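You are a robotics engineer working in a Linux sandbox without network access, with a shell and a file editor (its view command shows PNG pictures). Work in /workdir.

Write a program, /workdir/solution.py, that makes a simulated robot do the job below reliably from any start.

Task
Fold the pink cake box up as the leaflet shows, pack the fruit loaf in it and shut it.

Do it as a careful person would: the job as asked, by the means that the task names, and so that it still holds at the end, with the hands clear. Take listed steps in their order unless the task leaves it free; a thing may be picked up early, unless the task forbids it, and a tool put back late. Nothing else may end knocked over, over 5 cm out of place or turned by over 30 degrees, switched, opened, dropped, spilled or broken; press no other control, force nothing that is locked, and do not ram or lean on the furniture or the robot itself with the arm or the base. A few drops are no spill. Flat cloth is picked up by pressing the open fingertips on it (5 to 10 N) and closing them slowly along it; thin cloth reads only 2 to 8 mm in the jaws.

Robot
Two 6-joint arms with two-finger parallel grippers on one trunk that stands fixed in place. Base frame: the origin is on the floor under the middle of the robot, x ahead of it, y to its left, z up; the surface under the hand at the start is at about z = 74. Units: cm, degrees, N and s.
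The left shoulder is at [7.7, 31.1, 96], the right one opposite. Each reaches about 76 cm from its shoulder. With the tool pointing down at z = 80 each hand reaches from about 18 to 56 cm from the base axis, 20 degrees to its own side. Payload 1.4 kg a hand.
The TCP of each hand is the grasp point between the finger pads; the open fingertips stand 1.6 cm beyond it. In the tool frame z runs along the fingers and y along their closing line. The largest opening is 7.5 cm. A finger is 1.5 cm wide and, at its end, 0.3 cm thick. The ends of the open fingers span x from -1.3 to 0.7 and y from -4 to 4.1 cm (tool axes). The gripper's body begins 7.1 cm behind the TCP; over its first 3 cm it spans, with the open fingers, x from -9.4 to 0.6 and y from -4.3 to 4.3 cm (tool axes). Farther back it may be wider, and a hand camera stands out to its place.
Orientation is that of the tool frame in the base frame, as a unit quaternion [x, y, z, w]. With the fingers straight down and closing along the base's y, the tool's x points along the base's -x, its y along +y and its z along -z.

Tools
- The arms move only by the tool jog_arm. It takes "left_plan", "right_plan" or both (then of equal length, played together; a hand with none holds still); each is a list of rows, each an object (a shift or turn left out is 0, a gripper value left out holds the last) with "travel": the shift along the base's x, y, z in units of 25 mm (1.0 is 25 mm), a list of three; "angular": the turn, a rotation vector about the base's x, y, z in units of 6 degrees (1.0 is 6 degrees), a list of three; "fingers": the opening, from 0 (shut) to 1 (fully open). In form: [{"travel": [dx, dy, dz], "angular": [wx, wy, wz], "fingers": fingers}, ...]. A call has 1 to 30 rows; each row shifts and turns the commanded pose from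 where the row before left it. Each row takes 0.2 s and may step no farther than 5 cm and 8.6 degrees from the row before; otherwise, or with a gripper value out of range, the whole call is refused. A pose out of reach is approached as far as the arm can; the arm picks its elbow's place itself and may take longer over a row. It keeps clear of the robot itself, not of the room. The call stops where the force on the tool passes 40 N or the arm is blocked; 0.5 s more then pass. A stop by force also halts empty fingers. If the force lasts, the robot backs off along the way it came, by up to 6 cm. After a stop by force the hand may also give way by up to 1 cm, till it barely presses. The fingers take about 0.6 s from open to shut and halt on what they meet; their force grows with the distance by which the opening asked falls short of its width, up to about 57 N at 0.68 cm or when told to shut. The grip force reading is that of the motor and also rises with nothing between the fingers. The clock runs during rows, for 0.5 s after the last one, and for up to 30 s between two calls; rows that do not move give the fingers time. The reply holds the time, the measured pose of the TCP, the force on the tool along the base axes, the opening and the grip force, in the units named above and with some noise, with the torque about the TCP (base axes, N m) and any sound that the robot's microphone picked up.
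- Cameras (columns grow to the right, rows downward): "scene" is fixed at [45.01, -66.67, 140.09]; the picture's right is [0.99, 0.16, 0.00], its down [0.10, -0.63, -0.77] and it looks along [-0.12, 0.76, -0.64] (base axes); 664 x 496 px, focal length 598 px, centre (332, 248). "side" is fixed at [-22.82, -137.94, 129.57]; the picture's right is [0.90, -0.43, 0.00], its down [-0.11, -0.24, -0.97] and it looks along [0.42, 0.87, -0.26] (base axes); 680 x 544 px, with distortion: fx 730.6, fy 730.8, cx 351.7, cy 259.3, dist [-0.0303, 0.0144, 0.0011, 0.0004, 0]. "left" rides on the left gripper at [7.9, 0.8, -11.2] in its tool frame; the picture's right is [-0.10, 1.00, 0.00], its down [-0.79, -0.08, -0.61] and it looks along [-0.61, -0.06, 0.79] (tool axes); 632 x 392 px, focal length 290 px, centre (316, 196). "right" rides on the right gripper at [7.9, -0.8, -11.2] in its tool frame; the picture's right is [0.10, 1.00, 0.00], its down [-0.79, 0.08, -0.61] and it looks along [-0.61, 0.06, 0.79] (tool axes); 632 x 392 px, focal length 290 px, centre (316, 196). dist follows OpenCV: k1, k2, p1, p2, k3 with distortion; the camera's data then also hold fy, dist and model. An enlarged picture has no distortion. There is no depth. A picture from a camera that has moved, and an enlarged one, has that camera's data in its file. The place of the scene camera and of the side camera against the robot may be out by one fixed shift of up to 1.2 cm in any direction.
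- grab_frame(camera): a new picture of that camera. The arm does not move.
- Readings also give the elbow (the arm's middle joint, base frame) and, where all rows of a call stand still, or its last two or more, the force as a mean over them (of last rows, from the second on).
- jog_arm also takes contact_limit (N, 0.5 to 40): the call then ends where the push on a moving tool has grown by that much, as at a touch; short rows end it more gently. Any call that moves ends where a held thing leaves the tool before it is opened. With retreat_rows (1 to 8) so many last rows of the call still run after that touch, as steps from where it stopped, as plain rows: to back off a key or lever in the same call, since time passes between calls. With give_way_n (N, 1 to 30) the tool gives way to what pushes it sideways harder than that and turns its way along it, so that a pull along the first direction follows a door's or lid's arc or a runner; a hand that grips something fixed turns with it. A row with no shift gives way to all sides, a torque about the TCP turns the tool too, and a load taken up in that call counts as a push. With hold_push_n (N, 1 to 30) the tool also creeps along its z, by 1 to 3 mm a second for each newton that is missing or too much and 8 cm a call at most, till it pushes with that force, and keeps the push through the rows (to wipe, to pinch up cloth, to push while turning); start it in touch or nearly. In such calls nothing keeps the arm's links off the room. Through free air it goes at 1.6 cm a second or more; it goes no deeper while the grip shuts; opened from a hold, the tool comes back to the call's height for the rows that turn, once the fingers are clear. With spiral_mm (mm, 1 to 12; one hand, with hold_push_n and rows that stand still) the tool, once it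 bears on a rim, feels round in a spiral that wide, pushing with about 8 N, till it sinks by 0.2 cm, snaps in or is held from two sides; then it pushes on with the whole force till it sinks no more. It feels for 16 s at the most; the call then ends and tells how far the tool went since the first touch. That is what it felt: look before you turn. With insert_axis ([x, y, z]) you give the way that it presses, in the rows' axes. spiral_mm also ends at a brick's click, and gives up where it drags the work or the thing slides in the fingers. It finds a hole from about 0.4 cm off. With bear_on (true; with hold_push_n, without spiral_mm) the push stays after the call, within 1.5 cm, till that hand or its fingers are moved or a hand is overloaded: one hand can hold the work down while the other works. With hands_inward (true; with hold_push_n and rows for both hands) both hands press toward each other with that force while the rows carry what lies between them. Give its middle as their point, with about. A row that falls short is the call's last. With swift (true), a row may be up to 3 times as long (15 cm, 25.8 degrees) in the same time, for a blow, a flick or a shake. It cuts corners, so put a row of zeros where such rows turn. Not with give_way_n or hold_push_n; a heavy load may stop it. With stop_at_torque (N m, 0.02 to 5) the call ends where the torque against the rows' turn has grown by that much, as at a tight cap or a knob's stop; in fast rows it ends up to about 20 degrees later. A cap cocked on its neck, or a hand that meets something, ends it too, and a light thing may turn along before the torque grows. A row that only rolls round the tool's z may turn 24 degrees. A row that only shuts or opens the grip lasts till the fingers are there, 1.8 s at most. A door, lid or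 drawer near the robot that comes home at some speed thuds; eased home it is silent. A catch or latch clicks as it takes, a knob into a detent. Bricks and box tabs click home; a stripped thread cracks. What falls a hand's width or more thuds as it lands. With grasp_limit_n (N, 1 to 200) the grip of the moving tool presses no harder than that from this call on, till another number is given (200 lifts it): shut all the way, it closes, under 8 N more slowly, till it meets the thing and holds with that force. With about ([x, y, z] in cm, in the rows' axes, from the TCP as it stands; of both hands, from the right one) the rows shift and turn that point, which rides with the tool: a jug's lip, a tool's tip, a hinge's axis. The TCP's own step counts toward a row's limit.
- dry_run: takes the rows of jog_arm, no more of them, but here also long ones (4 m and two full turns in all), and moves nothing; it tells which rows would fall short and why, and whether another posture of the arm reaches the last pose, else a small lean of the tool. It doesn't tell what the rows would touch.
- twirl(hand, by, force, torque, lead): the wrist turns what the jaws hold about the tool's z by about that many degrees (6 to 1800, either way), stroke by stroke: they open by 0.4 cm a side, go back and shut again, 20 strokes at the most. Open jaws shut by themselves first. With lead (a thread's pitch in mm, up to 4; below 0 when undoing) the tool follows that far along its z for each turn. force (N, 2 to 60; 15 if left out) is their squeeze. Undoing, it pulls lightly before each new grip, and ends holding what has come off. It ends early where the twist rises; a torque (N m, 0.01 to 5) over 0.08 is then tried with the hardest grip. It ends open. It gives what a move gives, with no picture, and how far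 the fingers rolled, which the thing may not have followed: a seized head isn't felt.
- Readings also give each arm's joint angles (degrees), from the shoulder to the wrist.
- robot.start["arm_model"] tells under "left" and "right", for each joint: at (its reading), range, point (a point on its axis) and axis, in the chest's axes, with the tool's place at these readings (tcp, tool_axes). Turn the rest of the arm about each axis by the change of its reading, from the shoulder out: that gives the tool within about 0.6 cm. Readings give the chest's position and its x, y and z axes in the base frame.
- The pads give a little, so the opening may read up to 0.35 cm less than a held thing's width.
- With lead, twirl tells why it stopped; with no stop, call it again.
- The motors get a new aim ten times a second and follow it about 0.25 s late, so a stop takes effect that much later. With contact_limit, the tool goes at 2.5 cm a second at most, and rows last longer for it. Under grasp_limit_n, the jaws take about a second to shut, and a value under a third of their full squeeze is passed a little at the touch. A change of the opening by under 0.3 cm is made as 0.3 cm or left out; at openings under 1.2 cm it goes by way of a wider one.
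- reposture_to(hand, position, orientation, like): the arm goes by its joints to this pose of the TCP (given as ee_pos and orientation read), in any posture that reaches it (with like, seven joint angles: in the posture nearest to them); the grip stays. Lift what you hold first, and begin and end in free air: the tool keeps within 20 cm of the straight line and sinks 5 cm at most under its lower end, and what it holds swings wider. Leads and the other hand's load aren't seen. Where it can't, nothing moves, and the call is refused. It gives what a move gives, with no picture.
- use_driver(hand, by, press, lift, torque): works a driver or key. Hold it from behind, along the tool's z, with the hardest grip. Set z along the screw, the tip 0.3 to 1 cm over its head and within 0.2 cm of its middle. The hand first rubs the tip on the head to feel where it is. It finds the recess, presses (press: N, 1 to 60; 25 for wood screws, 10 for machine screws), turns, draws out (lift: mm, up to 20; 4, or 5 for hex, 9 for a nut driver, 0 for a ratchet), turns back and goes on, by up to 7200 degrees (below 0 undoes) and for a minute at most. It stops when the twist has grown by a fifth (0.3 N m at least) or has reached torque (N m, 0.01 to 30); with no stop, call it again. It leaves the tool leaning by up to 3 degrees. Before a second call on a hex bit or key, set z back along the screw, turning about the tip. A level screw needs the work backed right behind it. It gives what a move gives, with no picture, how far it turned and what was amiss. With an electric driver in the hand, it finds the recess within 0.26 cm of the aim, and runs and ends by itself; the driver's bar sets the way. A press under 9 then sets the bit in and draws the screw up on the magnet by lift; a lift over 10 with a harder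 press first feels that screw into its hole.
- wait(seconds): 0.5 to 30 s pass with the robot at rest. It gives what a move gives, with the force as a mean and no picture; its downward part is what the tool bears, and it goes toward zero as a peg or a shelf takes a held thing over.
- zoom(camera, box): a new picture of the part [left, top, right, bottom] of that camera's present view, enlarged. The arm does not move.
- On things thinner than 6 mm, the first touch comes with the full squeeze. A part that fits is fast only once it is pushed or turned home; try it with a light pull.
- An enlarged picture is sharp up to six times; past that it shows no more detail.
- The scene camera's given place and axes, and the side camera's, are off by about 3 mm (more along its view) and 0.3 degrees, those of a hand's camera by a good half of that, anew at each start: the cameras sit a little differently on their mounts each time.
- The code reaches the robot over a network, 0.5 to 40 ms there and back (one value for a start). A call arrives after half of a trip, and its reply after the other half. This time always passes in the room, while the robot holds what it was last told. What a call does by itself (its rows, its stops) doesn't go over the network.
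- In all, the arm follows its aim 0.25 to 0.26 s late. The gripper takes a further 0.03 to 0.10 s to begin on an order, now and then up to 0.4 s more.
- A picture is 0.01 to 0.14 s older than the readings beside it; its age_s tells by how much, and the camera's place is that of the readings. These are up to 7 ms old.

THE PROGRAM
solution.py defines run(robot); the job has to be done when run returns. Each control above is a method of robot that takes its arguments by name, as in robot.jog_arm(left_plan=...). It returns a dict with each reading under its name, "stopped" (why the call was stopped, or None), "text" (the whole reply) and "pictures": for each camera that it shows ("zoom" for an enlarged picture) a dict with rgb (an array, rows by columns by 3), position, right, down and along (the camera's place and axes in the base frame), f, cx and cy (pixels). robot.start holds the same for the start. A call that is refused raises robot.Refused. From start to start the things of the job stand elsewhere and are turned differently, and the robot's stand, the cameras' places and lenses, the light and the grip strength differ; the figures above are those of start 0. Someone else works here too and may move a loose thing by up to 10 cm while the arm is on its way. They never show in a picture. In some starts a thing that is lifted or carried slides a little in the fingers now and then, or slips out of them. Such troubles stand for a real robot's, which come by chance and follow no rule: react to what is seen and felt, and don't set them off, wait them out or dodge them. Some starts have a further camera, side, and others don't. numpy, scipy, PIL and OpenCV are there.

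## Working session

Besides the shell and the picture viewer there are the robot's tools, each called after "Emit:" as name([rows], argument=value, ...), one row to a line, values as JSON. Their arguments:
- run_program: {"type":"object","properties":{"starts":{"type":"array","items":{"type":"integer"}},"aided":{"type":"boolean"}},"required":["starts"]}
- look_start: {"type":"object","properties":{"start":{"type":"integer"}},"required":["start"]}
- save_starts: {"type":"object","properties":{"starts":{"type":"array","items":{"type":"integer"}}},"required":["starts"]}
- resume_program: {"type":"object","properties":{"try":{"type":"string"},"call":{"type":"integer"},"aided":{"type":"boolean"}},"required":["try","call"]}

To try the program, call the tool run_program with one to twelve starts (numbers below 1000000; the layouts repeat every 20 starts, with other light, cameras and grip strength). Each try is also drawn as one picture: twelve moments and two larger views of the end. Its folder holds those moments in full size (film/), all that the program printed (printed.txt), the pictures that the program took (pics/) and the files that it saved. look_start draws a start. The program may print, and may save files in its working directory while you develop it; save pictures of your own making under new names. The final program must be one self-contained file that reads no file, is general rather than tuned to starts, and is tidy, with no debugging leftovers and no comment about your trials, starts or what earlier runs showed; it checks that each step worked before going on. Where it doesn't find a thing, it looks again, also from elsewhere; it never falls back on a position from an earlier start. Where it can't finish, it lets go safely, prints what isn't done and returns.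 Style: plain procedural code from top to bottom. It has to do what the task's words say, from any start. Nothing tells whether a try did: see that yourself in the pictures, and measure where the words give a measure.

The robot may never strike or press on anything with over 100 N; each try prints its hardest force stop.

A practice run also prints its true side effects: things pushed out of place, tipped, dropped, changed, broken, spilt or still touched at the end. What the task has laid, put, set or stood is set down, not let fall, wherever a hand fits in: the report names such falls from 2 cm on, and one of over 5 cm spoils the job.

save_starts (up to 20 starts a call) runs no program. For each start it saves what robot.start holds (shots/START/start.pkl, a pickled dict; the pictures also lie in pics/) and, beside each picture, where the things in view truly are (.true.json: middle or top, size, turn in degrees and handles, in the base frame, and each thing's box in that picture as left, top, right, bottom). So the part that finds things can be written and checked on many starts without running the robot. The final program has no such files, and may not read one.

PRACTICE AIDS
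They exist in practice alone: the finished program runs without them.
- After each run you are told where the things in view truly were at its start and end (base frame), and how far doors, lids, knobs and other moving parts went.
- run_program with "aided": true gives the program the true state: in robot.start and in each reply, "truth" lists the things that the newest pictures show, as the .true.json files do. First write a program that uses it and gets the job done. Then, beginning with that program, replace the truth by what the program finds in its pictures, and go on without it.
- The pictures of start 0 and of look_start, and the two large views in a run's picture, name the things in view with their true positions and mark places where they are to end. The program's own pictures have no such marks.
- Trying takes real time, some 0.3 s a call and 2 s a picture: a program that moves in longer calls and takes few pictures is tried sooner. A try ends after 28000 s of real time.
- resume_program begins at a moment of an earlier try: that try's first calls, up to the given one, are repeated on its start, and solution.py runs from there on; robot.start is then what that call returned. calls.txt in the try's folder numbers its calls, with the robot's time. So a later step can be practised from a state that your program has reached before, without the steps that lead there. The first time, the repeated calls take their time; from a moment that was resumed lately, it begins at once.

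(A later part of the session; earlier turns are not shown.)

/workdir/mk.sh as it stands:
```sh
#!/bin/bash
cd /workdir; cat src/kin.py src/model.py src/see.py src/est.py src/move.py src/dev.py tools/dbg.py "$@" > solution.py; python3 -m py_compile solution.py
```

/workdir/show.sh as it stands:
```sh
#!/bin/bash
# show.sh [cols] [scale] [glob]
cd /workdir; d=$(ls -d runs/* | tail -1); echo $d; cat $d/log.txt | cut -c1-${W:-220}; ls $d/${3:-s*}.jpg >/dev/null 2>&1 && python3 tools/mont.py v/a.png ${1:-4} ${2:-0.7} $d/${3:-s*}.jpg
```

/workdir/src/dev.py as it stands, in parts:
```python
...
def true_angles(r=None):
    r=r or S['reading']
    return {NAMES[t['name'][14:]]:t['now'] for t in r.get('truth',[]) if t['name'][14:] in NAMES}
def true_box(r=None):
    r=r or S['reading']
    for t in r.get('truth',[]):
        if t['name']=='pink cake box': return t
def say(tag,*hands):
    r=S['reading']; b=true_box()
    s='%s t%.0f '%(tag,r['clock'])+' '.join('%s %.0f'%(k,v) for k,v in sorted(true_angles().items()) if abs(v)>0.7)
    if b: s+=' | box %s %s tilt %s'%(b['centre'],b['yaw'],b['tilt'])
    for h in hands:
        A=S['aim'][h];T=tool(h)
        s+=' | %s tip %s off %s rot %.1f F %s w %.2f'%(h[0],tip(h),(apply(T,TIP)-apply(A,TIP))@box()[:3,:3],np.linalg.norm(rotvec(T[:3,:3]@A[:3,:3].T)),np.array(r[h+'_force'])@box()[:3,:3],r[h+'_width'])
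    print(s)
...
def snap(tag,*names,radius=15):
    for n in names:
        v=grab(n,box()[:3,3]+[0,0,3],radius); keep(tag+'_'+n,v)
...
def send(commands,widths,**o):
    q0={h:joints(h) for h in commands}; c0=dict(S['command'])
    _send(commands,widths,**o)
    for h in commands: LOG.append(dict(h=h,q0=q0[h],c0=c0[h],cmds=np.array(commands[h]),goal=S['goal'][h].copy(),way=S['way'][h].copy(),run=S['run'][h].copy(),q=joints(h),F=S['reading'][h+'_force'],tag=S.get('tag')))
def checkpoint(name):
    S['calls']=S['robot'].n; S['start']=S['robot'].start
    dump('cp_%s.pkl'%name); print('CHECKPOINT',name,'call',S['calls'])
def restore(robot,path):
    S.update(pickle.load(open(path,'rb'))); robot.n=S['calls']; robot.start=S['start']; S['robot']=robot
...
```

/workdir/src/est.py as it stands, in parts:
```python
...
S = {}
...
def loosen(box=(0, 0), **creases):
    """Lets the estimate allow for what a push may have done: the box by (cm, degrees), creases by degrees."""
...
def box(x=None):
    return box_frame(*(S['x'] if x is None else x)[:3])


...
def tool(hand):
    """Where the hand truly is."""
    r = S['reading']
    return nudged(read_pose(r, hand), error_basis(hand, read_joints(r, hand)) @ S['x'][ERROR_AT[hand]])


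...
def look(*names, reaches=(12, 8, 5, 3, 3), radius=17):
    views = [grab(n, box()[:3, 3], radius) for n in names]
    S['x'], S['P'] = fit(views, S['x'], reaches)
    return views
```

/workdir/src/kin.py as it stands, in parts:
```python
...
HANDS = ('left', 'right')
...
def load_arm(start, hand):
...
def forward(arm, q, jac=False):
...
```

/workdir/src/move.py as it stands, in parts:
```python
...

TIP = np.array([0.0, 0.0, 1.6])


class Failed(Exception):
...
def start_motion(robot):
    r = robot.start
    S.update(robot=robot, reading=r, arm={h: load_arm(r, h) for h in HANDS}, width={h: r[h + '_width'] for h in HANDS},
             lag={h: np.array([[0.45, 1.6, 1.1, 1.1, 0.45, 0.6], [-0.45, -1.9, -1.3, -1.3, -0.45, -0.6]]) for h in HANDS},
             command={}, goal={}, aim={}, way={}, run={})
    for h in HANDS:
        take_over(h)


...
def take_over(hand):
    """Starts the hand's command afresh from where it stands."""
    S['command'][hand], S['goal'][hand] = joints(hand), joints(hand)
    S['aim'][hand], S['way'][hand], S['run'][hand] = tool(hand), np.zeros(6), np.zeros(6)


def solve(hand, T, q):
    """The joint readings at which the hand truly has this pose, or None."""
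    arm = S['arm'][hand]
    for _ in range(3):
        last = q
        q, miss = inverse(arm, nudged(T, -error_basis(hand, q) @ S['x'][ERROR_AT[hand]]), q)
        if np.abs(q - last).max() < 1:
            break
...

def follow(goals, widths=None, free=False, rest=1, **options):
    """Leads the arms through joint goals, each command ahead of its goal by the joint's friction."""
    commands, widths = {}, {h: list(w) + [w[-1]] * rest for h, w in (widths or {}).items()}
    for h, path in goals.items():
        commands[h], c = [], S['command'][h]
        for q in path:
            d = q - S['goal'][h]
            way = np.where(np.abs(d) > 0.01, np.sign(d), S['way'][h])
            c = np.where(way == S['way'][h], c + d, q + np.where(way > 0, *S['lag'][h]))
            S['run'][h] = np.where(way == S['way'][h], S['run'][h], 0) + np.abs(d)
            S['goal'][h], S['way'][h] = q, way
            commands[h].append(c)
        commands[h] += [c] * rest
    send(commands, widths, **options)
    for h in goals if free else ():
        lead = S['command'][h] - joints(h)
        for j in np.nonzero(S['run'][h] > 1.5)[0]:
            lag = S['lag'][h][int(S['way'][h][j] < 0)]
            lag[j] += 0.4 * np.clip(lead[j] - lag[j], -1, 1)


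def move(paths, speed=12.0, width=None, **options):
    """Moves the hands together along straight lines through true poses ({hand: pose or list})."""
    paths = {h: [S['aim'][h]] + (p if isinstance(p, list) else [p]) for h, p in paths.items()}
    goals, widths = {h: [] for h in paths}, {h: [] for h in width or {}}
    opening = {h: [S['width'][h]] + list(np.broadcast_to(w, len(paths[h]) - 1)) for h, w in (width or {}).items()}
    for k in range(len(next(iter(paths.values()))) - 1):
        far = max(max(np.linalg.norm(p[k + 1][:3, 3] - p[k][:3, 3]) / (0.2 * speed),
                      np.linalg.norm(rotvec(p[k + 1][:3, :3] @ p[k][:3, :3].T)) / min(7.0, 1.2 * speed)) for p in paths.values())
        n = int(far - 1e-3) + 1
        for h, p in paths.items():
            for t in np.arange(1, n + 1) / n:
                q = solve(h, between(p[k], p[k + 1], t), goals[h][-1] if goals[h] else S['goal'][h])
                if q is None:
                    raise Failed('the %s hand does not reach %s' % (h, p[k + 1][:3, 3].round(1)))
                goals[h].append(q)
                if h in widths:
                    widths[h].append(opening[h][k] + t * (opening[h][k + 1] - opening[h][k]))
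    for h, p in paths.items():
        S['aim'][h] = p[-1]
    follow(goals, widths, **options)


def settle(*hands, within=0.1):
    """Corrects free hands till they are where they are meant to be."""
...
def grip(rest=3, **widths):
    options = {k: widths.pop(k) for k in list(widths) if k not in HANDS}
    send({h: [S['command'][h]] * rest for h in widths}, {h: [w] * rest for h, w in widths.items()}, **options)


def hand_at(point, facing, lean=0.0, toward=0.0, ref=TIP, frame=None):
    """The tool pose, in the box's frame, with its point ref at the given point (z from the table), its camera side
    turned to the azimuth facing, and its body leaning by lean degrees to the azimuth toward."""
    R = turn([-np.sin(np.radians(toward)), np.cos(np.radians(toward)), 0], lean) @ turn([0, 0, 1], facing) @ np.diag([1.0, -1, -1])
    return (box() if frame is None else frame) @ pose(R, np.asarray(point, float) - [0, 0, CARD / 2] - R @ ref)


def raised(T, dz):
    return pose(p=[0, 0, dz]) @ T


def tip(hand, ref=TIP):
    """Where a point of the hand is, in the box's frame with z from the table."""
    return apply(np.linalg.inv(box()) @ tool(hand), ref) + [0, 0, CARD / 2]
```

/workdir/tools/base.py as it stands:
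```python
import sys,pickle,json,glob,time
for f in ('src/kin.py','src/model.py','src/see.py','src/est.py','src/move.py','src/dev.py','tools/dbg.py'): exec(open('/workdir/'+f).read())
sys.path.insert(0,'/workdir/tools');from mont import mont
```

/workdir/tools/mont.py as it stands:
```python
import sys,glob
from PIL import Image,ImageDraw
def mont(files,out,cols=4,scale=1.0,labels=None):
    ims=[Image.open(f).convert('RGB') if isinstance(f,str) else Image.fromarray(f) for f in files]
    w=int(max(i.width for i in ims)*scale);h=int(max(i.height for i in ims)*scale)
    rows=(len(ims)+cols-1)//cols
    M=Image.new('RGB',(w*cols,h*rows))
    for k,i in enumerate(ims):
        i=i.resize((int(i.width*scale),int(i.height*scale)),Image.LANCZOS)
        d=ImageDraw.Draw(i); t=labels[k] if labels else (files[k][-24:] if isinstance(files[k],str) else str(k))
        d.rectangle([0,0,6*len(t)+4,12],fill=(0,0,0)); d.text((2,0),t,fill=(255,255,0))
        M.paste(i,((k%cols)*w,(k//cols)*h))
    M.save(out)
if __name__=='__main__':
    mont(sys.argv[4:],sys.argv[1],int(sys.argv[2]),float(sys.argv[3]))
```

```bash
cd /workdir; cat > /tmp/k.py <<'E'
exec(open('/workdir/tools/base.py').read())
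st=pickle.load(open('shots/17/start.pkl','rb'))
arm={h:load_arm(st,h) for h in HANDS}
rows=[]
for f in sorted(glob.glob('runs/0*_start17/moves.pkl')):
    for m in pickle.load(open(f,'rb')):
        T,J,_=forward(arm[m['h']],m['q'],True)
        Jm=np.vstack([np.degrees(J[:3])/100,J[3:]])  # m/rad
        dq=np.radians(m['cmds'][-1]-m['q'])
        rows.append((np.linalg.inv(Jm.T)[:3]*dq,-np.array(m['F'])))
A=np.vstack([r[0] for r in rows]);b=np.concatenate([r[1] for r in rows])
w=np.ones(len(b))
for i in range(10):
    k=np.linalg.lstsq(A*w[:,None],b*w,rcond=None)[0]; r=b-A@k; w=1/np.sqrt(1+(r/1.0)**2)
print(len(rows),k,np.median(abs(r)),np.percentile(abs(r),90))
E
python3 /tmp/k.py
```

```text
227 [ 19.24  27.75  25.67   2.8  -33.83  15.45] 0.732605185210792 3.76228223519509
```

```bash
cd /workdir; sed -i "s/F=S\['reading'\]\[h+'_force'\],/F=S['reading'][h+'_force'],M=S['reading'][h+'_torque'],/" src/dev.py
cat > src/exp2.py <<'E'
def main(robot):
    restore(robot,'/workdir/runs/007_start17/cp_a.pkl')
    h='left'
    P=lambda z,lean,w=7.4,x=5.9: hand_at([x,0,z],-90,lean,0,TIP+[0,w/2,0])
    move({'left':[raised(S['aim']['left'],3)]*2,'right':[raised(S['aim']['right'],2),hand_at([22,0,4],-90,45,0)]},free=True,width={'left':7.5})
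    def rep(t):
        r=S['reading'];w=r[h+'_width']
        print(t,'A',tip(h,TIP+[0,w/2,0]),'B',tip(h,TIP+[0,-w/2,0]),'ang',true_angles().get('sideR'),'F',r[h+'_force'],'w',w,r[h+'_gripper_force'],true_box()['centre'])
    zz=-4.5
    move({h:P(6,1.2)},free=True); loosen((1,2)); look('left','right')
    move({h:P(2,1.2)},free=True); loosen((0.1,0.2)); look('left'); settle(h); rep('hover')
    move({h:P(zz,1.2)},speed=3); rep('down')
    move({h:[P(zz,l,w,6.0) for l,w in ((1,7.1),(0.6,6.8),(0.2,6.55))]},width={h:[7.1,6.8,6.55]}); rep('in')
    path=[];ws=[]
    for th in (3,7,12,17,22,27):
        w=6.55-0.8*th/27; B=np.array([7.65+5.32*np.cos(np.radians(th)),5.32*np.sin(np.radians(th))])
        lean=-np.degrees(np.arcsin((B[1]-0.2)/w))
        path.append(hand_at([B[0],0,B[1]+zz],-90,lean,0,TIP+[0,-w/2,0])); ws.append(w)
    move({h:path},speed=6,width={h:ws}); rep('up')
    snap('up','right','side')
    grip(left=7.5); rep('open')
    move({h:[raised(S['aim'][h],7),hand_at([-2,0,3],-90,20,180)]},width={h:[7.5,0]}); rep('away')
    move({h:hand_at([-2,0,-1.2],-90,20,180)},speed=4)
    checkpoint('b')
    if true_angles()['sideR']<4: return
    Q=lambda x,z,lean=45: hand_at([x,0,z],-90,lean,0)
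    move({'right':Q(15,0.5)},free=True); settle('right'); move({'right':Q(12,0.5)},speed=4); say('under','right')
    for a in (45,70,90,105,120,135,150):
        arc=[Q(7.65+4*np.cos(np.radians(b)),0.14+4*np.sin(np.radians(b))) for b in np.linspace(15,a,a//15+1)]
        move({'right':arc},speed=6); say('a%d'%a,'right')
        if a in (90,150): snap('a%d'%a,'right','side')
        move({'right':arc[::-1]},speed=10); say('back')
        if a in (90,120,150):
            S['reading']=robot.wait(seconds=20); say('wait')
    snap('end','right','side')
E
./mk.sh src/exp2.py
```

```text
(no output)
```

Emit:
resume_program(try="007_start17", call=9, aided=true)

```text
start 17: the program ran to its end; ended at 30 s after 17 calls; force stops 0; side effects: cake box is still touched; picture: runs/016_start17/film.png
truly, at the start (base frame, cm): pink cake box middle [37.4, 1.9, 74.1], turned -100.0 degrees; fruit loaf middle [40.1, -21.6, 75.5], turned -105.0 degrees; pink cake box inside top [37.5, 1.9, 74.3], turned -100.0 degrees; pink cake box right side middle [35.6, -8.2, 74.1], turned to -0.0 degrees (shut 90.0, open 0.0); pink cake box right back ear middle [43.2, -9.6, 74.1], turned to 0.0 degrees (shut 90.0, open 0.0); pink cake box right front ear middle [27.9, -6.8, 74.1], turned to -0.0 degrees (shut 90.0, open 0.0); pink cake box right lid wing middle [50.9, -9.6, 74.1], turned to 0.0 degrees (shut 90.0, open 0.0); cake box leaflet middle [65.9, 44.6, 87.3], turned -92.0 degrees; pink cake box back wall middle [45.1, 0.5, 74.1], turned to -0.0 degrees (shut 90.0, open 0.0); pink cake box front wall middle [29.7, 3.3, 74.1], turned to -0.0 degrees (shut 90.0, open 0.0); pink cake box lid middle [52.3, -0.7, 74.1], turned to -0.0 degrees (shut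 90.0, open 0.0); pink cake box wall top middle [26.7, 3.8, 74.1], turned to -0.0 degrees (shut 90.0, open 0.0); pink cake box inner wall middle [23.8, 4.4, 74.1], turned to -0.0 degrees (shut 90.0, open 0.0); pink cake box lid flap middle [59.0, -1.9, 74.1], turned to -0.0 degrees (shut 90.0, open 0.0); pink cake box left front ear middle [31.6, 13.4, 74.1], turned to -0.0 degrees (shut 90.0, open 0.0); pink cake box left side middle [39.2, 12.1, 74.1], turned to -0.0 degrees (shut 90.0, open 0.0)
truly, at the end (base frame, cm): pink cake box middle [37.8, 2.8, 74.1], turned -101.0 degrees; fruit loaf middle [40.1, -21.6, 75.5], turned -105.0 degrees; pink cake box inside top [37.9, 2.8, 74.3], turned -101.0 degrees; pink cake box left side middle [39.7, 12.9, 74.2], turned to 0.2 degrees (shut 90.0, open 0.0); pink cake box front wall middle [30.1, 4.2, 74.2], turned to 0.0 degrees (shut 90.0, open 0.0); pink cake box back wall middle [45.5, 1.3, 74.2], turned to 0.0 degrees (shut 90.0, open 0.0); pink cake box wall top middle [27.1, 4.8, 74.2], turned to -0.0 degrees (shut 90.0, open 0.0); pink cake box left front ear middle [32.0, 14.3, 74.2], turned to 0.1 degrees (shut 90.0, open 0.0); pink cake box left back ear middle [47.3, 11.5, 74.2], turned to 0.0 degrees (shut 90.0, open 0.0); pink cake box right side middle [35.9, -7.4, 74.2], turned to 0.0 degrees (shut 90.0, open 0.0); pink cake box inner wall middle [24.2, 5.3, 74.2], turned to -0.0 degrees (shut 90.0, open 0.0); pink cake box right front ear middle [28.3, -5.9, 74.2], turned to 0.0 degrees (shut 90.0, open 0.0); pink cake box right back ear middle [43.5, -8.8, 74.2], turned to 0.0 degrees (shut 90.0, open 0.0); pink cake box lid middle [52.6, 0.0, 74.2], turned to -0.0 degrees (shut 90.0, open 0.0);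 pink cake box left lid wing middle [54.5, 8.8, 74.2], turned to 0.0 degrees (shut 90.0, open 0.0); pink cake box right lid wing middle [51.2, -8.9, 74.2], turned to 0.0 degrees (shut 90.0, open 0.0)
truly, parts that move: pink cake box right side turns from 90 (shut) to 0 (open) degrees: -0 at the start, -0 to 2 on the way, 0 at the end; pink cake box right back ear turns from 90 (shut) to 0 (open) degrees: 0 at the start, 0 to 0 on the way, 0 at the end; pink cake box right front ear turns from 90 (shut) to 0 (open) degrees: -0 at the start, -0 to -0 on the way, 0 at the end; pink cake box right lid wing turns from 90 (shut) to 0 (open) degrees: 0 at the start, 0 to 0 on the way, 0 at the end; pink cake box back wall turns from 90 (shut) to 0 (open) degrees: -0 at the start, -0 to -0 on the way, 0 at the end; pink cake box front wall turns from 90 (shut) to 0 (open) degrees: -0 at the start, -0 to 0.1 on the way, 0 at the end; pink cake box lid turns from 90 (shut) to 0 (open) degrees: -0 at the start, -0 to -0 on the way, -0 at the end; pink cake box wall top turns from 90 (shut) to 0 (open) degrees: -0 at the start, -0 to -0 on the way, -0 at the end
```

```bash
cd /workdir; ./show.sh 4 0.6
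```

```text
runs/016_start17
hover A [ 5.68 -0.5   1.5 ] B [13.15 -0.51  1.31] ang 0.0 F [-2.0, 1.5, 1.3] w 7.47 0.1 [37.6, 2.6, 74.2]
down A [ 5.66 -0.5  -0.09] B [13.14 -0.54 -0.33] ang 0.0 F [-6.1, 4.1, 17.8] w 7.49 0.7 [37.6, 2.6, 74.1]
in A [ 6.33 -0.31  0.06] B [12.92 -0.32  0.05] ang 2.0 F [2.8, -5.6, 13.6] w 6.59 4.6 [37.7, 2.6, 74.1]
up A [ 7.03 -0.44  0.19] B [12.41 -0.22  2.58] ang 0.0 F [0.6, 2.9, 14.8] w 5.89 0.1 [37.8, 2.8, 74.1]
open A [ 6.95 -0.37  0.15] B [13.67 -0.14  3.39] ang 0.0 F [-1.4, 2.4, 13.8] w 7.46 0.1 [37.8, 2.8, 74.1]
away A [-2.06 -0.22  2.83] B [-2.06 -0.22  2.83] ang 0.0 F [5.3, -2.4, -2.5] w 0.0 44.4 [37.8, 2.8, 74.2]
CHECKPOINT b call 26
```

```bash
cd /workdir; python3 - <<'E'
s=open('src/exp2.py').read()
a=s.index("    zz=-4.5"); b=s.index("    move({h:[raised(S['aim'][h],7)")
s=s[:a]+"""    for lim,zz in ((12,-6),(16,-7.5),(20,-8.5)):
        print('---',lim,zz)
        move({h:P(6,1.2)},free=True); loosen((1,2)); look('left','right')
        move({h:P(2,1.2)},free=True); loosen((0.1,0.2)); look('left')
        move({h:P(zz,1.2)},speed=5); rep('down')
        S['width'][h]=0
        move({h:[P(zz,l) for l in (0.9,0.6,0.3,0)]},width={h:0},grasp_limit_n=lim); rep('in')
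        w=S['reading'][h+'_width']; a=tip(h,TIP+[0,w/2,0])
        for lean in (-5,-12,-19,-26):
            move({h:P(zz,lean,w,a[0])},speed=6); rep(lean)
            if S['reading'][h+'_width']<w-1: break
        grip(left=7.5,grasp_limit_n=200); rep('open')
        if true_angles()['sideR']>5: break
"""+s[b:].replace("raised(S['aim'][h],7)","raised(S['aim'][h],-zz+3)")
open('src/exp2.py','w').write(s)
E
./mk.sh src/exp2.py
```

```text
(no output)
```

Emit:
resume_program(try="007_start17", call=9, aided=true)

```text
start 17: the program ran to its end; ended at 128 s after 42 calls; force stops 0; side effects: cake box is still touched; picture: runs/017_start17/film.png
truly, at the start (base frame, cm): pink cake box middle [37.4, 1.9, 74.1], turned -100.0 degrees; fruit loaf middle [40.1, -21.6, 75.5], turned -105.0 degrees; pink cake box inside top [37.5, 1.9, 74.3], turned -100.0 degrees; pink cake box right side middle [35.6, -8.2, 74.1], turned to -0.0 degrees (shut 90.0, open 0.0); pink cake box right back ear middle [43.2, -9.6, 74.1], turned to 0.0 degrees (shut 90.0, open 0.0); pink cake box right front ear middle [27.9, -6.8, 74.1], turned to -0.0 degrees (shut 90.0, open 0.0); pink cake box right lid wing middle [50.9, -9.6, 74.1], turned to 0.0 degrees (shut 90.0, open 0.0); cake box leaflet middle [65.9, 44.6, 87.3], turned -92.0 degrees; pink cake box back wall middle [45.1, 0.5, 74.1], turned to -0.0 degrees (shut 90.0, open 0.0); pink cake box front wall middle [29.7, 3.3, 74.1], turned to -0.0 degrees (shut 90.0, open 0.0); pink cake box lid middle [52.3, -0.7, 74.1], turned to -0.0 degrees (shut 90.0, open 0.0); pink cake box wall top middle [26.7, 3.8, 74.1], turned to -0.0 degrees (shut 90.0, open 0.0); pink cake box inner wall middle [23.8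, 4.4, 74.1], turned to -0.0 degrees (shut 90.0, open 0.0); pink cake box lid flap middle [59.0, -1.9, 74.1], turned to -0.0 degrees (shut 90.0, open 0.0); pink cake box left front ear middle [31.6, 13.4, 74.1], turned to -0.0 degrees (shut 90.0, open 0.0); pink cake box left side middle [39.2, 12.1, 74.1], turned to -0.0 degrees (shut 90.0, open 0.0)
truly, at the end (base frame, cm): pink cake box middle [37.7, 2.3, 74.1], turned -101.0 degrees; fruit loaf middle [40.1, -20.9, 75.5], turned -108.0 degrees; pink cake box inside top [37.9, 2.2, 74.3], turned -101.0 degrees; pink cake box right side middle [35.7, -7.8, 74.5], turned to 7.7 degrees (shut 90.0, open 0.0); pink cake box left side middle [39.7, 12.4, 74.2], turned to 0.2 degrees (shut 90.0, open 0.0); pink cake box right front ear middle [28.1, -6.3, 74.5], turned to 0.0 degrees (shut 90.0, open 0.0); pink cake box front wall middle [30.0, 3.8, 74.2], turned to 0.0 degrees (shut 90.0, open 0.0); pink cake box right back ear middle [43.3, -9.3, 74.5], turned to 0.0 degrees (shut 90.0, open 0.0); pink cake box back wall middle [45.4, 0.8, 74.1], turned to 0.0 degrees (shut 90.0, open 0.0); pink cake box left front ear middle [32.1, 13.9, 74.2], turned to 0.1 degrees (shut 90.0, open 0.0); pink cake box left back ear middle [47.3, 10.9, 74.2], turned to 0.0 degrees (shut 90.0, open 0.0); pink cake box wall top middle [27.1, 4.3, 74.2], turned to -0.0 degrees (shut 90.0, open 0.0); pink cake box inner wall middle [24.2, 4.9, 74.2], turned to -0.0 degrees (shut 90.0, open 0.0); pink cake box lid middle [52.6, -0.7, 74.1], turned to -0.0 degrees (shut 90.0, open 0.0); pink cake box right lid wing middle [51.1, -9.5, 74.2], turned to 0.0 degrees (shut 90.0, open 0.0); pink cake box left lid wing middle [54.5, 8.1,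 74.2], turned to 0.0 degrees (shut 90.0, open 0.0)
truly, parts that move: pink cake box right side turns from 90 (shut) to 0 (open) degrees: -0 at the start, -0 to 18 on the way, 7.7 at the end; pink cake box right back ear turns from 90 (shut) to 0 (open) degrees: 0 at the start, 0 to 0 on the way, 0 at the end; pink cake box right front ear turns from 90 (shut) to 0 (open) degrees: -0 at the start, -0 to -0 on the way, 0 at the end; pink cake box right lid wing turns from 90 (shut) to 0 (open) degrees: 0 at the start, 0 to 0 on the way, 0 at the end; pink cake box back wall turns from 90 (shut) to 0 (open) degrees: -0 at the start, -0 to -0 on the way, 0 at the end; pink cake box front wall turns from 90 (shut) to 0 (open) degrees: -0 at the start, -0 to 0.1 on the way, 0 at the end; pink cake box lid turns from 90 (shut) to 0 (open) degrees: -0 at the start, -0 to -0 on the way, -0 at the end; pink cake box wall top turns from 90 (shut) to 0 (open) degrees: -0 at the start, -0 to -0 on the way, -0 at the end
```

```bash
cd /workdir; ./show.sh 4 0.6
```

```text
runs/017_start17
--- 12 -6
down A [ 6.01 -0.39 -0.15] B [13.5  -0.38 -0.33] ang 0.0 F [-7.2, 5.8, 22.4] w 7.49 0.2 [37.6, 2.6, 74.1]
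in A [ 6.16 -0.39 -0.03] B [13.06 -0.38 -0.15] ang 0.8 F [1.9, -4.7, 17.9] w 6.9 16.3 [37.6, 2.6, 74.1]
-5 A [ 6.15 -0.42  0.01] B [12.99 -0.41  0.53] ang 8.1 F [1.4, -2.1, 18.8] w 6.86 15.0 [37.6, 2.6, 74.1]
-12 A [ 6.19 -0.43  0.02] B [12.82 -0.4   1.43] ang 18.0 F [1.7, -0.5, 20.2] w 6.78 10.6 [37.6, 2.6, 74.1]
-19 A [ 6.66 -0.45  0.07] B [11.79 -0.29  1.97] ang 5.8 F [1.0, 5.3, 20.4] w 5.47 0.0 [37.6, 2.3, 74.1]
open A [ 6.7  -0.35  0.05] B [13.55 -0.14  2.95] ang 5.8 F [-0.2, 3.0, 19.1] w 7.44 0.1 [37.6, 2.2, 74.1]
away A [-2.45 -0.01  2.7 ] B [-2.45 -0.01  2.7 ] ang 5.8 F [5.4, -2.6, -2.0] w 0.0 44.8 [37.7, 2.2, 74.2]
CHECKPOINT b call 23
under t35 sideR 3 | box [37.7, 2.3, 74.1] -100.0 tilt 0 | r tip [13.23  0.3   0.24] off [ 1.23  0.3  -0.26] rot 2.4 F [ 7.66 -4.45  5.6 ] w 0.00
a45 t36 sideR 8 | box [37.7, 2.4, 74.1] -101.0 tilt 0 | r tip [10.95  0.02  2.67] off [ 0.47  0.02 -0.3 ] rot 2.9 F [ 0.57 -0.3  -1.9 ] w 0.00
back t38 sideR 8 | box [37.7, 2.4, 74.1] -101.0 tilt 0
a70 t40 sideR 8 | box [37.7, 2.4, 74.1] -101.0 tilt 0 | r tip [8.86 0.37 4.24] off [-0.16  0.37  0.34] rot 1.0 F [ 1.16 -0.19 -3.9 ] w 0.00
back t41 sideR 8 | box [37.7, 2.4, 74.1] -101.0 tilt 0
a90 t44 sideR 8 | box [37.7, 2.4, 74.1] -101.0 tilt 0 | r tip [7.51 0.1  4.31] off [-0.14  0.1   0.17] rot 0.5 F [ 3.2  -3.47  2.3 ] w 0.00
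back t46 sideR 8 | box [37.7, 2.4, 74.1] -101.0 tilt 0
wait t66 sideR 8 | box [37.7, 2.4, 74.1] -101.0 tilt 0
a105 t69 sideR 8 | box [37.7, 2.4, 74.1] -101.0 tilt 0 | r tip [6.43 0.22 4.29] off [-0.18  0.22  0.28] rot 0.5 F [ 2.52 -3.09  3.  ] w 0.00
back t71 sideR 8 | box [37.7, 2.4, 74.1] -101.0 tilt 0
a120 t73 sideR 8 | box [37.7, 2.4, 74.1] -101.0 tilt 0 | r tip [5.52 0.06 3.83] off [-0.13  0.06  0.23] rot 0.6 F [ 2.47 -2.28  2.6 ] w 0.00
back t76 sideR 8 | box [37.7, 2.4, 74.1] -101.0 tilt 0
wait t96 sideR 8 | box [37.7, 2.3, 74.1] -101.0 tilt 0
a135 t99 sideR 8 | box [37.7, 2.3, 74.1] -101.0 tilt 0 | r tip [4.66 0.16 3.19] off [-0.16  0.16  0.22] rot 0.4 F [ 3.42 -3.53  2.3 ] w 0.00
back t102 sideR 8 | box [37.7, 2.3, 74.1] -101.0 tilt 0
a150 t105 sideR 8 | box [37.7, 2.3, 74.1] -101.0 tilt 0 | r tip [4.11 0.09 2.46] off [-0.07  0.09  0.32] rot 0.5 F [ 3.03 -3.09  2.9 ] w 0.00
back t108 sideR 8 | box [37.7, 2.3, 74.1] -101.0 tilt 0
wait t128 sideR 8 | box [37.7, 2.3, 74.1] -101.0 tilt 0
```

```bash
cd /workdir; cat > src/exp2.py <<'E'
def main(robot):
    restore(robot,'/workdir/runs/007_start17/cp_a.pkl')
    h='left'
    P=lambda z,lean,w=7.4,x=5.9: hand_at([x,2,z],-90,lean,0,TIP+[0,w/2,0])
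    Q=lambda x,z,lean=48,y=-3: hand_at([x,y,z],-90,lean,0)
    move({'left':[raised(S['aim']['left'],3)]*2,'right':[raised(S['aim']['right'],2),Q(18,3)]},free=True,width={'left':7.5})
    def rep(t):
        r=S['reading'];w=r[h+'_width']
        print(t,'A',tip(h,TIP+[0,w/2,0]),'B',tip(h,TIP+[0,-w/2,0]),'ang',true_angles().get('sideR'),'F',r[h+'_force'],'w',w,r[h+'_gripper_force'],true_box()['centre'])
    lim,zz=13,-6
    move({h:P(6,1.2)},free=True); loosen((1,2)); look('left','right')
    move({h:P(2,1.2),'right':Q(15.5,0.7)},free=True); loosen((0.1,0.2)); look('left','right'); settle('right'); say('ready','right')
    move({h:P(zz,1.2)},speed=5); rep('down')
    S['width'][h]=0
    move({h:[P(zz,l) for l in (0.9,0.6,0.3,0)]},width={h:0},grasp_limit_n=lim); rep('in')
    w=S['reading'][h+'_width']; a=tip(h,TIP+[0,w/2,0])
    move({h:P(zz,-11,w,a[0])},speed=6); rep('up')
    move({'right':Q(12,0.7)},speed=6); say('under','right'); rep('')
    snap('under','right','side')
    move({'right':Q(11.5,1.8)},speed=6)
    grip(left=7.5,grasp_limit_n=200); rep('open')
    move({h:[raised(S['aim'][h],-zz+4),hand_at([-2,0,3],-90,20,180)]},width={h:[7.5,0]}); rep('away')
    move({h:hand_at([-2,0,-2],-90,20,180)},speed=4); say('held','left','right')
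    checkpoint('b')
    if true_angles()['sideR']<10: return
    for a in (45,70,90,105,120,135,150):
        arc=[Q(7.65+4*np.cos(np.radians(b)),0.14+4*np.sin(np.radians(b))) for b in np.linspace(20,a,a//15+1)]
        move({'right':arc},speed=6); say('a%d'%a,'right')
        if a in (90,150): snap('a%d'%a,'right','side')
        move({'right':arc[::-1]},speed=10); say('back')
        if a in (90,120,150):
            S['reading']=robot.wait(seconds=20); say('wait')
    snap('end','right','side')
E
./mk.sh src/exp2.py
```

```text
(no output)
```

Emit:
resume_program(try="007_start17", call=9, aided=true)

```text
start 17: the program ran to its end; ended at 13 s after 1 calls; force stops 0; side effects: none; picture: runs/018_start17/film.png
truly, at the start (base frame, cm): pink cake box middle [37.4, 1.9, 74.1], turned -100.0 degrees; fruit loaf middle [40.1, -21.6, 75.5], turned -105.0 degrees; pink cake box inside top [37.5, 1.9, 74.3], turned -100.0 degrees; pink cake box right side middle [35.6, -8.2, 74.1], turned to -0.0 degrees (shut 90.0, open 0.0); pink cake box right back ear middle [43.2, -9.6, 74.1], turned to 0.0 degrees (shut 90.0, open 0.0); pink cake box right front ear middle [27.9, -6.8, 74.1], turned to -0.0 degrees (shut 90.0, open 0.0); pink cake box right lid wing middle [50.9, -9.6, 74.1], turned to 0.0 degrees (shut 90.0, open 0.0); cake box leaflet middle [65.9, 44.6, 87.3], turned -92.0 degrees; pink cake box back wall middle [45.1, 0.5, 74.1], turned to -0.0 degrees (shut 90.0, open 0.0); pink cake box front wall middle [29.7, 3.3, 74.1], turned to -0.0 degrees (shut 90.0, open 0.0); pink cake box lid middle [52.3, -0.7, 74.1], turned to -0.0 degrees (shut 90.0, open 0.0); pink cake box wall top middle [26.7, 3.8, 74.1], turned to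 -0.0 degrees (shut 90.0, open 0.0); pink cake box inner wall middle [23.8, 4.4, 74.1], turned to -0.0 degrees (shut 90.0, open 0.0); pink cake box lid flap middle [59.0, -1.9, 74.1], turned to -0.0 degrees (shut 90.0, open 0.0); pink cake box left front ear middle [31.6, 13.4, 74.1], turned to -0.0 degrees (shut 90.0, open 0.0); pink cake box left side middle [39.2, 12.1, 74.1], turned to -0.0 degrees (shut 90.0, open 0.0)
truly, at the end (base frame, cm): pink cake box middle [37.6, 2.6, 74.2], turned -101.0 degrees; fruit loaf middle [40.1, -21.6, 75.5], turned -105.0 degrees; pink cake box inside top [37.8, 2.6, 74.3], turned -101.0 degrees; pink cake box front wall middle [29.9, 4.0, 74.2], turned to 0.0 degrees (shut 90.0, open 0.0); pink cake box left side middle [39.5, 12.7, 74.2], turned to 0.0 degrees (shut 90.0, open 0.0); pink cake box back wall middle [45.3, 1.2, 74.2], turned to 0.0 degrees (shut 90.0, open 0.0); pink cake box right side middle [35.7, -7.6, 74.2], turned to 0.0 degrees (shut 90.0, open 0.0); pink cake box wall top middle [27.0, 4.6, 74.2], turned to -0.0 degrees (shut 90.0, open 0.0); pink cake box right front ear middle [28.1, -6.1, 74.2], turned to 0.1 degrees (shut 90.0, open 0.0); pink cake box left front ear middle [31.9, 14.1, 74.2], turned to 0.0 degrees (shut 90.0, open 0.0); pink cake box left back ear middle [47.1, 11.3, 74.2], turned to 0.0 degrees (shut 90.0, open 0.0); pink cake box inner wall middle [24.1, 5.1, 74.2], turned to -0.0 degrees (shut 90.0, open 0.0); pink cake box right back ear middle [43.3, -9.0, 74.2], turned to 0.0 degrees (shut 90.0, open 0.0); pink cake box lid middle [52.5, -0.2, 74.2], turned to -0.0 degrees (shut 90.0, open 0.0); pink cake box left lid wing middle [54.4, 8.6, 74.2], turned to 0.0 degrees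 (shut 90.0, open 0.0); pink cake box right lid wing middle [51.1, -9.1, 74.2], turned to 0.0 degrees (shut 90.0, open 0.0)
truly, parts that move: pink cake box right side turns from 90 (shut) to 0 (open) degrees: -0 at the start, -0 to -0 on the way, 0 at the end; pink cake box right back ear turns from 90 (shut) to 0 (open) degrees: 0 at the start, 0 to 0 on the way, 0 at the end; pink cake box right front ear turns from 90 (shut) to 0 (open) degrees: -0 at the start, -0 to 0.1 on the way, 0.1 at the end; pink cake box right lid wing turns from 90 (shut) to 0 (open) degrees: 0 at the start, 0 to 0 on the way, 0 at the end; pink cake box back wall turns from 90 (shut) to 0 (open) degrees: -0 at the start, -0 to -0 on the way, 0 at the end; pink cake box front wall turns from 90 (shut) to 0 (open) degrees: -0 at the start, -0 to -0 on the way, 0 at the end; pink cake box lid turns from 90 (shut) to 0 (open) degrees: -0 at the start, -0 to -0 on the way, -0 at the end; pink cake box wall top turns from 90 (shut) to 0 (open) degrees: -0 at the start, -0 to -0 on the way, -0 at the end
```

```bash
cd /workdir; ./show.sh 4 0.6
```

```text
runs/018_start17
Traceback (most recent call last):
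  File "solution.py", line 672, in run
    try: main(Counted(robot))
         ~~~~^^^^^^^^^^^^^^^^
  File "solution.py", line 704, in main
    move({h:P(6,1.2)},free=True); loosen((1,2)); look('left','right')
    ~~~~^^^^^^^^^^^^^^^^^^^^^^^^
  File "solution.py", line 563, in move
    raise Failed('the %s hand does not reach %s' % (h, p[k + 1][:3, 3].round(1)))
<run_path>.Failed: the left hand does not reach [37.7 -7.9 81.5]
```

```bash
cd /workdir; sed -i 's/hand_at(\[x,2,z\]/hand_at([x,0,z]/; s/lean=48,y=-3:/lean=48,y=-3.8:/; s/move({h:P(6,1.2)}/move({h:P(4,1.2)}/' src/exp2.py; ./mk.sh src/exp2.py
```

```text
(no output)
```

Emit:
resume_program(try="007_start17", call=9, aided=true)

```text
start 17: the program ran to its end; ended at 33 s after 20 calls; force stops 0; side effects: cake box is still touched; picture: runs/019_start17/film.png
truly, at the start (base frame, cm): pink cake box middle [37.4, 1.9, 74.1], turned -100.0 degrees; fruit loaf middle [40.1, -21.6, 75.5], turned -105.0 degrees; pink cake box inside top [37.5, 1.9, 74.3], turned -100.0 degrees; pink cake box right side middle [35.6, -8.2, 74.1], turned to -0.0 degrees (shut 90.0, open 0.0); pink cake box right back ear middle [43.2, -9.6, 74.1], turned to 0.0 degrees (shut 90.0, open 0.0); pink cake box right front ear middle [27.9, -6.8, 74.1], turned to -0.0 degrees (shut 90.0, open 0.0); pink cake box right lid wing middle [50.9, -9.6, 74.1], turned to 0.0 degrees (shut 90.0, open 0.0); cake box leaflet middle [65.9, 44.6, 87.3], turned -92.0 degrees; pink cake box back wall middle [45.1, 0.5, 74.1], turned to -0.0 degrees (shut 90.0, open 0.0); pink cake box front wall middle [29.7, 3.3, 74.1], turned to -0.0 degrees (shut 90.0, open 0.0); pink cake box lid middle [52.3, -0.7, 74.1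], turned to -0.0 degrees (shut 90.0, open 0.0); pink cake box wall top middle [26.7, 3.8, 74.1], turned to -0.0 degrees (shut 90.0, open 0.0); pink cake box inner wall middle [23.8, 4.4, 74.1], turned to -0.0 degrees (shut 90.0, open 0.0); pink cake box lid flap middle [59.0, -1.9, 74.1], turned to -0.0 degrees (shut 90.0, open 0.0); pink cake box left front ear middle [31.6, 13.4, 74.1], turned to -0.0 degrees (shut 90.0, open 0.0); pink cake box left side middle [39.2, 12.1, 74.1], turned to -0.0 degrees (shut 90.0, open 0.0)
truly, at the end (base frame, cm): pink cake box middle [38.1, 2.4, 74.1], turned -100.0 degrees; fruit loaf middle [40.3, -21.5, 75.5], turned -105.0 degrees; pink cake box inside top [38.2, 2.4, 74.3], turned -100.0 degrees; pink cake box right front ear middle [28.6, -6.3, 74.2], turned to 0.1 degrees (shut 90.0, open 0.0); pink cake box right side middle [36.2, -7.7, 74.2], turned to 0.5 degrees (shut 90.0, open 0.0); pink cake box left side middle [39.9, 12.6, 74.2], turned to 0.1 degrees (shut 90.0, open 0.0); pink cake box front wall middle [30.4, 3.8, 74.2], turned to 0.2 degrees (shut 90.0, open 0.0); pink cake box back wall middle [45.8, 1.0, 74.2], turned to 0.0 degrees (shut 90.0, open 0.0); pink cake box left front ear middle [32.3, 13.9, 74.2], turned to 0.0 degrees (shut 90.0, open 0.0); pink cake box wall top middle [27.4, 4.3, 74.2], turned to -0.0 degrees (shut 90.0, open 0.0); pink cake box left back ear middle [47.5, 11.2, 74.2], turned to 0.1 degrees (shut 90.0, open 0.0); pink cake box right back ear middle [43.9, -9.1, 74.2], turned to 0.1 degrees (shut 90.0, open 0.0); pink cake box inner wall middle [24.5, 4.9, 74.2], turned to -0.0 degrees (shut 90.0, open 0.0); pink cake box lid middle [53.0, -0.3, 74.2], turned to -0.0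 degrees (shut 90.0, open 0.0); pink cake box left lid wing middle [54.8, 8.5, 74.2], turned to 0.0 degrees (shut 90.0, open 0.0); pink cake box right lid wing middle [51.6, -9.2, 74.2], turned to 0.0 degrees (shut 90.0, open 0.0)
truly, parts that move: pink cake box right side turns from 90 (shut) to 0 (open) degrees: -0 at the start, -0 to 0.6 on the way, 0.5 at the end; pink cake box right back ear turns from 90 (shut) to 0 (open) degrees: 0 at the start, 0 to 0.1 on the way, 0.1 at the end; pink cake box right front ear turns from 90 (shut) to 0 (open) degrees: -0 at the start, -0 to 0.1 on the way, 0.1 at the end; pink cake box right lid wing turns from 90 (shut) to 0 (open) degrees: 0 at the start, 0 to 0 on the way, 0 at the end; pink cake box back wall turns from 90 (shut) to 0 (open) degrees: -0 at the start, -0 to 0.1 on the way, 0 at the end; pink cake box front wall turns from 90 (shut) to 0 (open) degrees: -0 at the start, -0 to 0.2 on the way, 0.2 at the end; pink cake box lid turns from 90 (shut) to 0 (open) degrees: -0 at the start, -0.1 to -0 on the way, -0 at the end; pink cake box wall top turns from 90 (shut) to 0 (open) degrees: -0 at the start, -0 to -0 on the way, -0 at the end
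```

```bash
cd /workdir; ./show.sh 4 0.6
```

```text
runs/019_start17
ready t19  | box [37.6, 2.6, 74.2] -101.0 tilt 0 | r tip [15.72 -4.16  0.56] off [ 0.17 -0.21 -0.14] rot 0.5 F [-1.46  0.74  0.8 ] w 0.00
down A [ 5.92 -0.47 -0.26] B [13.41 -0.48 -0.5 ] ang 0.0 F [-7.6, 6.3, 21.0] w 7.49 0.4 [37.6, 2.6, 74.1]
in A [ 6.12 -0.51 -0.1 ] B [13.03 -0.5  -0.22] ang 0.6 F [2.6, -3.8, 16.9] w 6.91 11.3 [37.6, 2.5, 74.1]
up A [ 6.47 -0.56 -0.04] B [12.04 -0.49  1.07] ang 0.1 F [1.1, 1.4, 18.9] w 5.68 0.0 [37.6, 2.4, 74.1]
under t26  | box [37.6, 2.0, 74.1] -100.0 tilt 0 | r tip [11.79 -3.57  0.72] off [-0.21  0.23  0.02] rot 0.7 F [ 1.76 -2.31  2.8 ] w 0.00
 A [ 6.96 -0.5   0.  ] B [10.75 -0.43  0.75] ang 0.1 F [0.3, 2.7, 18.0] w 3.86 0.9 [37.6, 2.0, 74.1]
open A [ 6.64 -0.   -0.07] B [13.63  0.1   1.74] ang 0.5 F [-1.9, 3.6, 19.3] w 7.22 0.1 [38.0, 2.1, 74.1]
away A [-2.46 -0.06  2.65] B [-2.46 -0.06  2.65] ang 0.5 F [5.4, -2.0, -1.9] w 0.0 45.0 [38.1, 2.4, 74.2]
held t33  | box [38.1, 2.4, 74.1] -100.0 tilt 0 | l tip [-2.27 -0.32  0.1 ] off [-0.27 -0.32  2.1 ] rot 1.8 F [-4.13 -2.4  14.5 ] w 0.00 | r tip [11.48 -3.4   2.62] off [-0.02  0.4   0.82] rot 0.6 F [ 1.73 -1.1   0.6 ] w
CHECKPOINT b call 29
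```

```bash
cd /workdir; cat > /tmp/k.py <<'E'
exec(open('/workdir/tools/base.py').read())
st=pickle.load(open('shots/17/start.pkl','rb'))
arm={h:load_arm(st,h) for h in HANDS}
D=[];Tq=[];H=[];Wy=[]
for f in sorted(glob.glob('runs/0*_start17/moves.pkl')):
    for m in pickle.load(open(f,'rb')):
        if 'M' not in m: continue
        T,J,_=forward(arm[m['h']],m['q'],True)
        Jm=np.vstack([np.degrees(J[:3])/100,J[3:]])
        D.append(m['cmds'][-1]-m['q']);Tq.append(-Jm.T@np.r_[m['F'],m['M']]);H.append(m['h']);Wy.append(m['way'])
D=np.array(D);Tq=np.array(Tq);H=np.array(H);Wy=np.array(Wy)
for h in HANDS:
  for j in range(6):
    k=H==h
    A=np.c_[np.radians(D[k,j]),np.ones(k.sum())]; c=np.linalg.lstsq(A,Tq[k,j],rcond=None)[0]
    print(h,j,c,'res',np.std(Tq[k,j]-A@c).round(3),'range',D[k,j].min().round(1),D[k,j].max().round(1))
k=H=='left'
for d,t in list(zip(D[k],Tq[k]))[10:26]: print(d,t)
E
python3 /tmp/k.py
```

```text
left 0 [74.46  0.35] res 0.493 range -0.9 0.5
left 1 [62.65  0.7 ] res 2.294 range -2.1 7.3
left 2 [75.86  0.28] res 0.733 range -2.3 3.4
left 3 [ 3.14 -0.54] res 1.272 range -11.8 2.3
left 4 [6.24 0.14] res 0.229 range -1.6 4.2
left 5 [17.49  0.13] res 0.13 range -1.8 0.8
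right 0 [12.73 -0.1 ] res 0.298 range -0.9 1.8
right 1 [30.   -0.19] res 0.35 range -1.7 1.8
right 2 [53.61 -0.01] res 0.304 range -1.7 0.9
right 3 [ 5.08 -0.16] res 0.381 range -3.6 1.7
right 4 [1.44 0.25] res 0.251 range -1.7 1.4
right 5 [ 5.55 -0.06] res 0.094 range -1.5 2.1
[-0.45 -1.91  0.34  1.42  0.83 -1.17] [ 0.53  0.08  1.65  1.37 -0.14 -0.03]
[-0.21  3.36  0.72 -3.13  0.04 -0.79] [ 0.35  3.17  0.89 -0.74  0.51 -0.12]
[-0.39 -1.99 -1.14  0.93  1.23 -0.71] [-0.02 -1.24 -1.01 -0.23 -0.13  0.08]
[ 0.05  2.44 -2.35  2.26  1.31  0.8 ] [-0.48 -1.18 -2.39 -2.29  0.09  0.34]
[-0.44  1.56  0.89 -1.34  1.14 -0.77] [-0.65  0.78  0.28 -0.2   0.38 -0.1 ]
[ -0.62   7.3    0.36 -10.5    1.08  -0.84] [-0.87  7.68  1.29 -3.58  0.36  0.05]
[ -0.77   3.77   3.39 -11.    -0.86  -0.99] [-0.62  8.42  4.54 -0.13  0.29 -0.33]
[ -0.6    4.22   3.   -11.08  -0.42  -0.74] [-0.05  8.29  4.17 -0.51  0.22 -0.3 ]
[ -0.39   4.89   2.28 -10.84   0.07  -0.6 ] [ 0.37  8.64  4.35 -0.47  0.25 -0.2 ]
[  0.52   4.68   2.29 -11.21   1.93  -0.76] [ 2.02  7.93  3.12 -1.11  0.47 -0.31]
[ 0.45  4.86  2.3  -9.99  4.19 -1.16] [ 0.89  7.53  3.09 -0.93  0.71 -0.4 ]
[-0.16 -2.    0.59 -1.12 -1.53 -0.84] [ 0.52  0.19  1.7   1.29 -0.29 -0.11]
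[ 0.17  3.74  0.5  -3.36  0.06 -0.67] [ 0.74  2.9   0.45 -0.98  0.31 -0.05]
[-0.36 -1.85 -1.18  0.97  1.28 -0.7 ] [-0.02 -1.2  -0.99 -0.24 -0.12  0.08]
[-0.39 -2.   -1.11  0.9   1.23 -0.7 ] [ 0.01 -1.22 -0.97 -0.21 -0.14  0.08]
[ 0.1   2.02 -1.43  1.61  1.3   0.63] [-0.49 -1.16 -2.39 -2.25  0.11  0.33]
```

```bash
cd /workdir
python3 - <<'E'
s=open('/workdir/src/move.py').read()
s=s.replace("""TIP = np.array([0.0, 0.0, 1.6])
""","""TIP = np.array([0.0, 0.0, 1.6])
STIFFNESS = np.array([80.0, 80, 80, 10, 10, 10])
""")
s=s.replace("command={}, goal={}, aim={}, way={}, run={})","command={}, goal={}, aim={}, way={}, run={}, push={}, strain={})")
s=s.replace("""    S['aim'][hand], S['way'][hand], S['run'][hand] = tool(hand), np.zeros(6), np.zeros(6)
""","""    S['aim'][hand], S['way'][hand], S['run'][hand] = tool(hand), np.zeros(6), np.zeros(6)
    S['push'][hand], S['strain'][hand] = np.zeros(3), np.zeros(6)


def strain(hand, q, force, ref):
    \"\"\"By how many degrees the soft joints must be led for a point of the hand to push with a force.\"\"\"
    T, J, _ = forward(S['arm'][hand], q, True)
    torque = np.degrees(J[:3]).T @ force + J[3:].T @ np.cross(T[:3, :3] @ ref, force)
    return np.degrees(torque / 100 / STIFFNESS)
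""")
s=s.replace("def follow(goals, widths=None, free=False, rest=1, **options):","def follow(goals, widths=None, strains=None, free=False, rest=1, **options):")
s=s.replace("""        for q in path:
            d = q - S['goal'][h]
""","""        for q, lead in zip(path, strains[h] if strains else np.zeros((len(path), 6))):
            d = q - S['goal'][h]
""")
s=s.replace("""            c = np.where(way == S['way'][h], c + d, q + np.where(way > 0, *S['lag'][h]))
            S['run']""","""            c = np.where(way == S['way'][h], c + d - S['strain'][h], q + np.where(way > 0, *S['lag'][h])) + lead
            S['strain'][h] = lead
            S['run']""")
s=s.replace("def move(paths, speed=12.0, width=None, **options):","def move(paths, speed=12.0, width=None, push=None, ref=TIP, **options):")
s=s.replace("""    for k in range(len(next(iter(paths.values()))) - 1):
        far = max(max(np.linalg.norm(p[k + 1][:3, 3] - p[k][:3, 3]) / (0.2 * speed),
""","""    forces = {h: np.vstack([S['push'][h], np.broadcast_to((push or {}).get(h, np.zeros(3)), (len(p) - 1, 3)) @ box()[:3, :3].T])
              for h, p in paths.items()}
    strains = {h: [] for h in paths}
    for k in range(len(next(iter(paths.values()))) - 1):
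        far = max(max(np.linalg.norm(p[k + 1][:3, 3] - p[k][:3, 3]) / (0.2 * speed), np.linalg.norm(forces[h][k + 1] - forces[h][k]) / 4,
""").replace("/ min(7.0, 1.2 * speed)) for p in paths.values())","/ min(7.0, 1.2 * speed)) for h, p in paths.items())")
s=s.replace("""                goals[h].append(q)
""","""                goals[h].append(q)
                strains[h].append(strain(h, q, forces[h][k] + t * (forces[h][k + 1] - forces[h][k]), ref))
""")
s=s.replace("""        S['aim'][h] = p[-1]
    follow(goals, widths, **options)""","""        S['aim'][h], S['push'][h] = p[-1], forces[h][-1]
    follow(goals, widths, strains, **options)""")
open('/workdir/src/move.py','w').write(s)
E
cat > src/exp2.py <<'E'
def main(robot):
    restore(robot,'/workdir/runs/007_start17/cp_a.pkl')
    S['push']={h:np.zeros(3) for h in HANDS}; S['strain']={h:np.zeros(6) for h in HANDS}
    move({'left':hand_at([-3,0,0.25],-90,15,180)},push={'left':[0,0,-16]}); say('hold','left')
    h='right'; w=6.0; al=10; Y=-2
    ref=TIP+[0,-w/2,0]
    P=lambda x,z,lean=al: hand_at([x,Y,z],-90,lean,0,ref)
    def rep(t):
        T=np.linalg.inv(box())@tool(h)
        print(t,'B',tip(h,ref),'lean %.1f pitch %.1f'%(np.degrees(np.arcsin(-T[0,2])),np.degrees(np.arcsin(-T[1,2]))),'ang',true_angles().get('sideR'),true_box()['centre'])
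    move({h:P(13.6,2)},free=True,width={h:w}); rep('hover')
    move({h:[P(13.6,0),P(13.6,0)]},speed=3,push={h:[[0,0,0],[0,0,-4]]},ref=ref); rep('down')
    F=8
    move({h:P(12.95,0)},speed=1,push={h:[-F,0,-3]},ref=ref); rep('in')
    for th,f in ((4,1),(10,1),(18,1),(26,0.8),(36,0.5),(46,0.2)):
        c,s=np.cos(np.radians(th)),np.sin(np.radians(th))
        move({h:P(7.65+5.3*c+0.1*s,0.14+5.3*s-0.1*c)},speed=3,push={h:f*F*np.array([-c,0,-s])+min(1,th/14)*2*np.array([-s,0,c])},ref=ref); rep(th)
    snap('up','right','side')
    move({h:P(15,4.5)},speed=6,ref=ref); rep('off')
    checkpoint('b')
    if true_angles()['sideR']<10: return
    Q=lambda x,z,lean=40,y=-2.5: hand_at([x,y,z],-90,lean,0)
    move({h:[P(19,5),Q(14.5,3),Q(14.5,0.8)]},width={h:0},free=True)
    move({h:Q(11.5,0.8)},speed=5); say('under',h)
    for a in (60,90,105,120,135,150):
        arc=[Q(7.65+4*np.cos(np.radians(b)),0.14+4*np.sin(np.radians(b))) for b in np.linspace(20,a,a//15+1)]
        move({'right':arc},speed=6); say('a%d'%a,'right')
        if a in (90,150): snap('a%d'%a,'right','side')
        move({'right':arc[::-1]},speed=10); say('back')
        if a in (90,120,150):
            S['reading']=robot.wait(seconds=20); say('wait')
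    snap('end','right','side')
E
./mk.sh src/exp2.py
```

```text
(no output)
```

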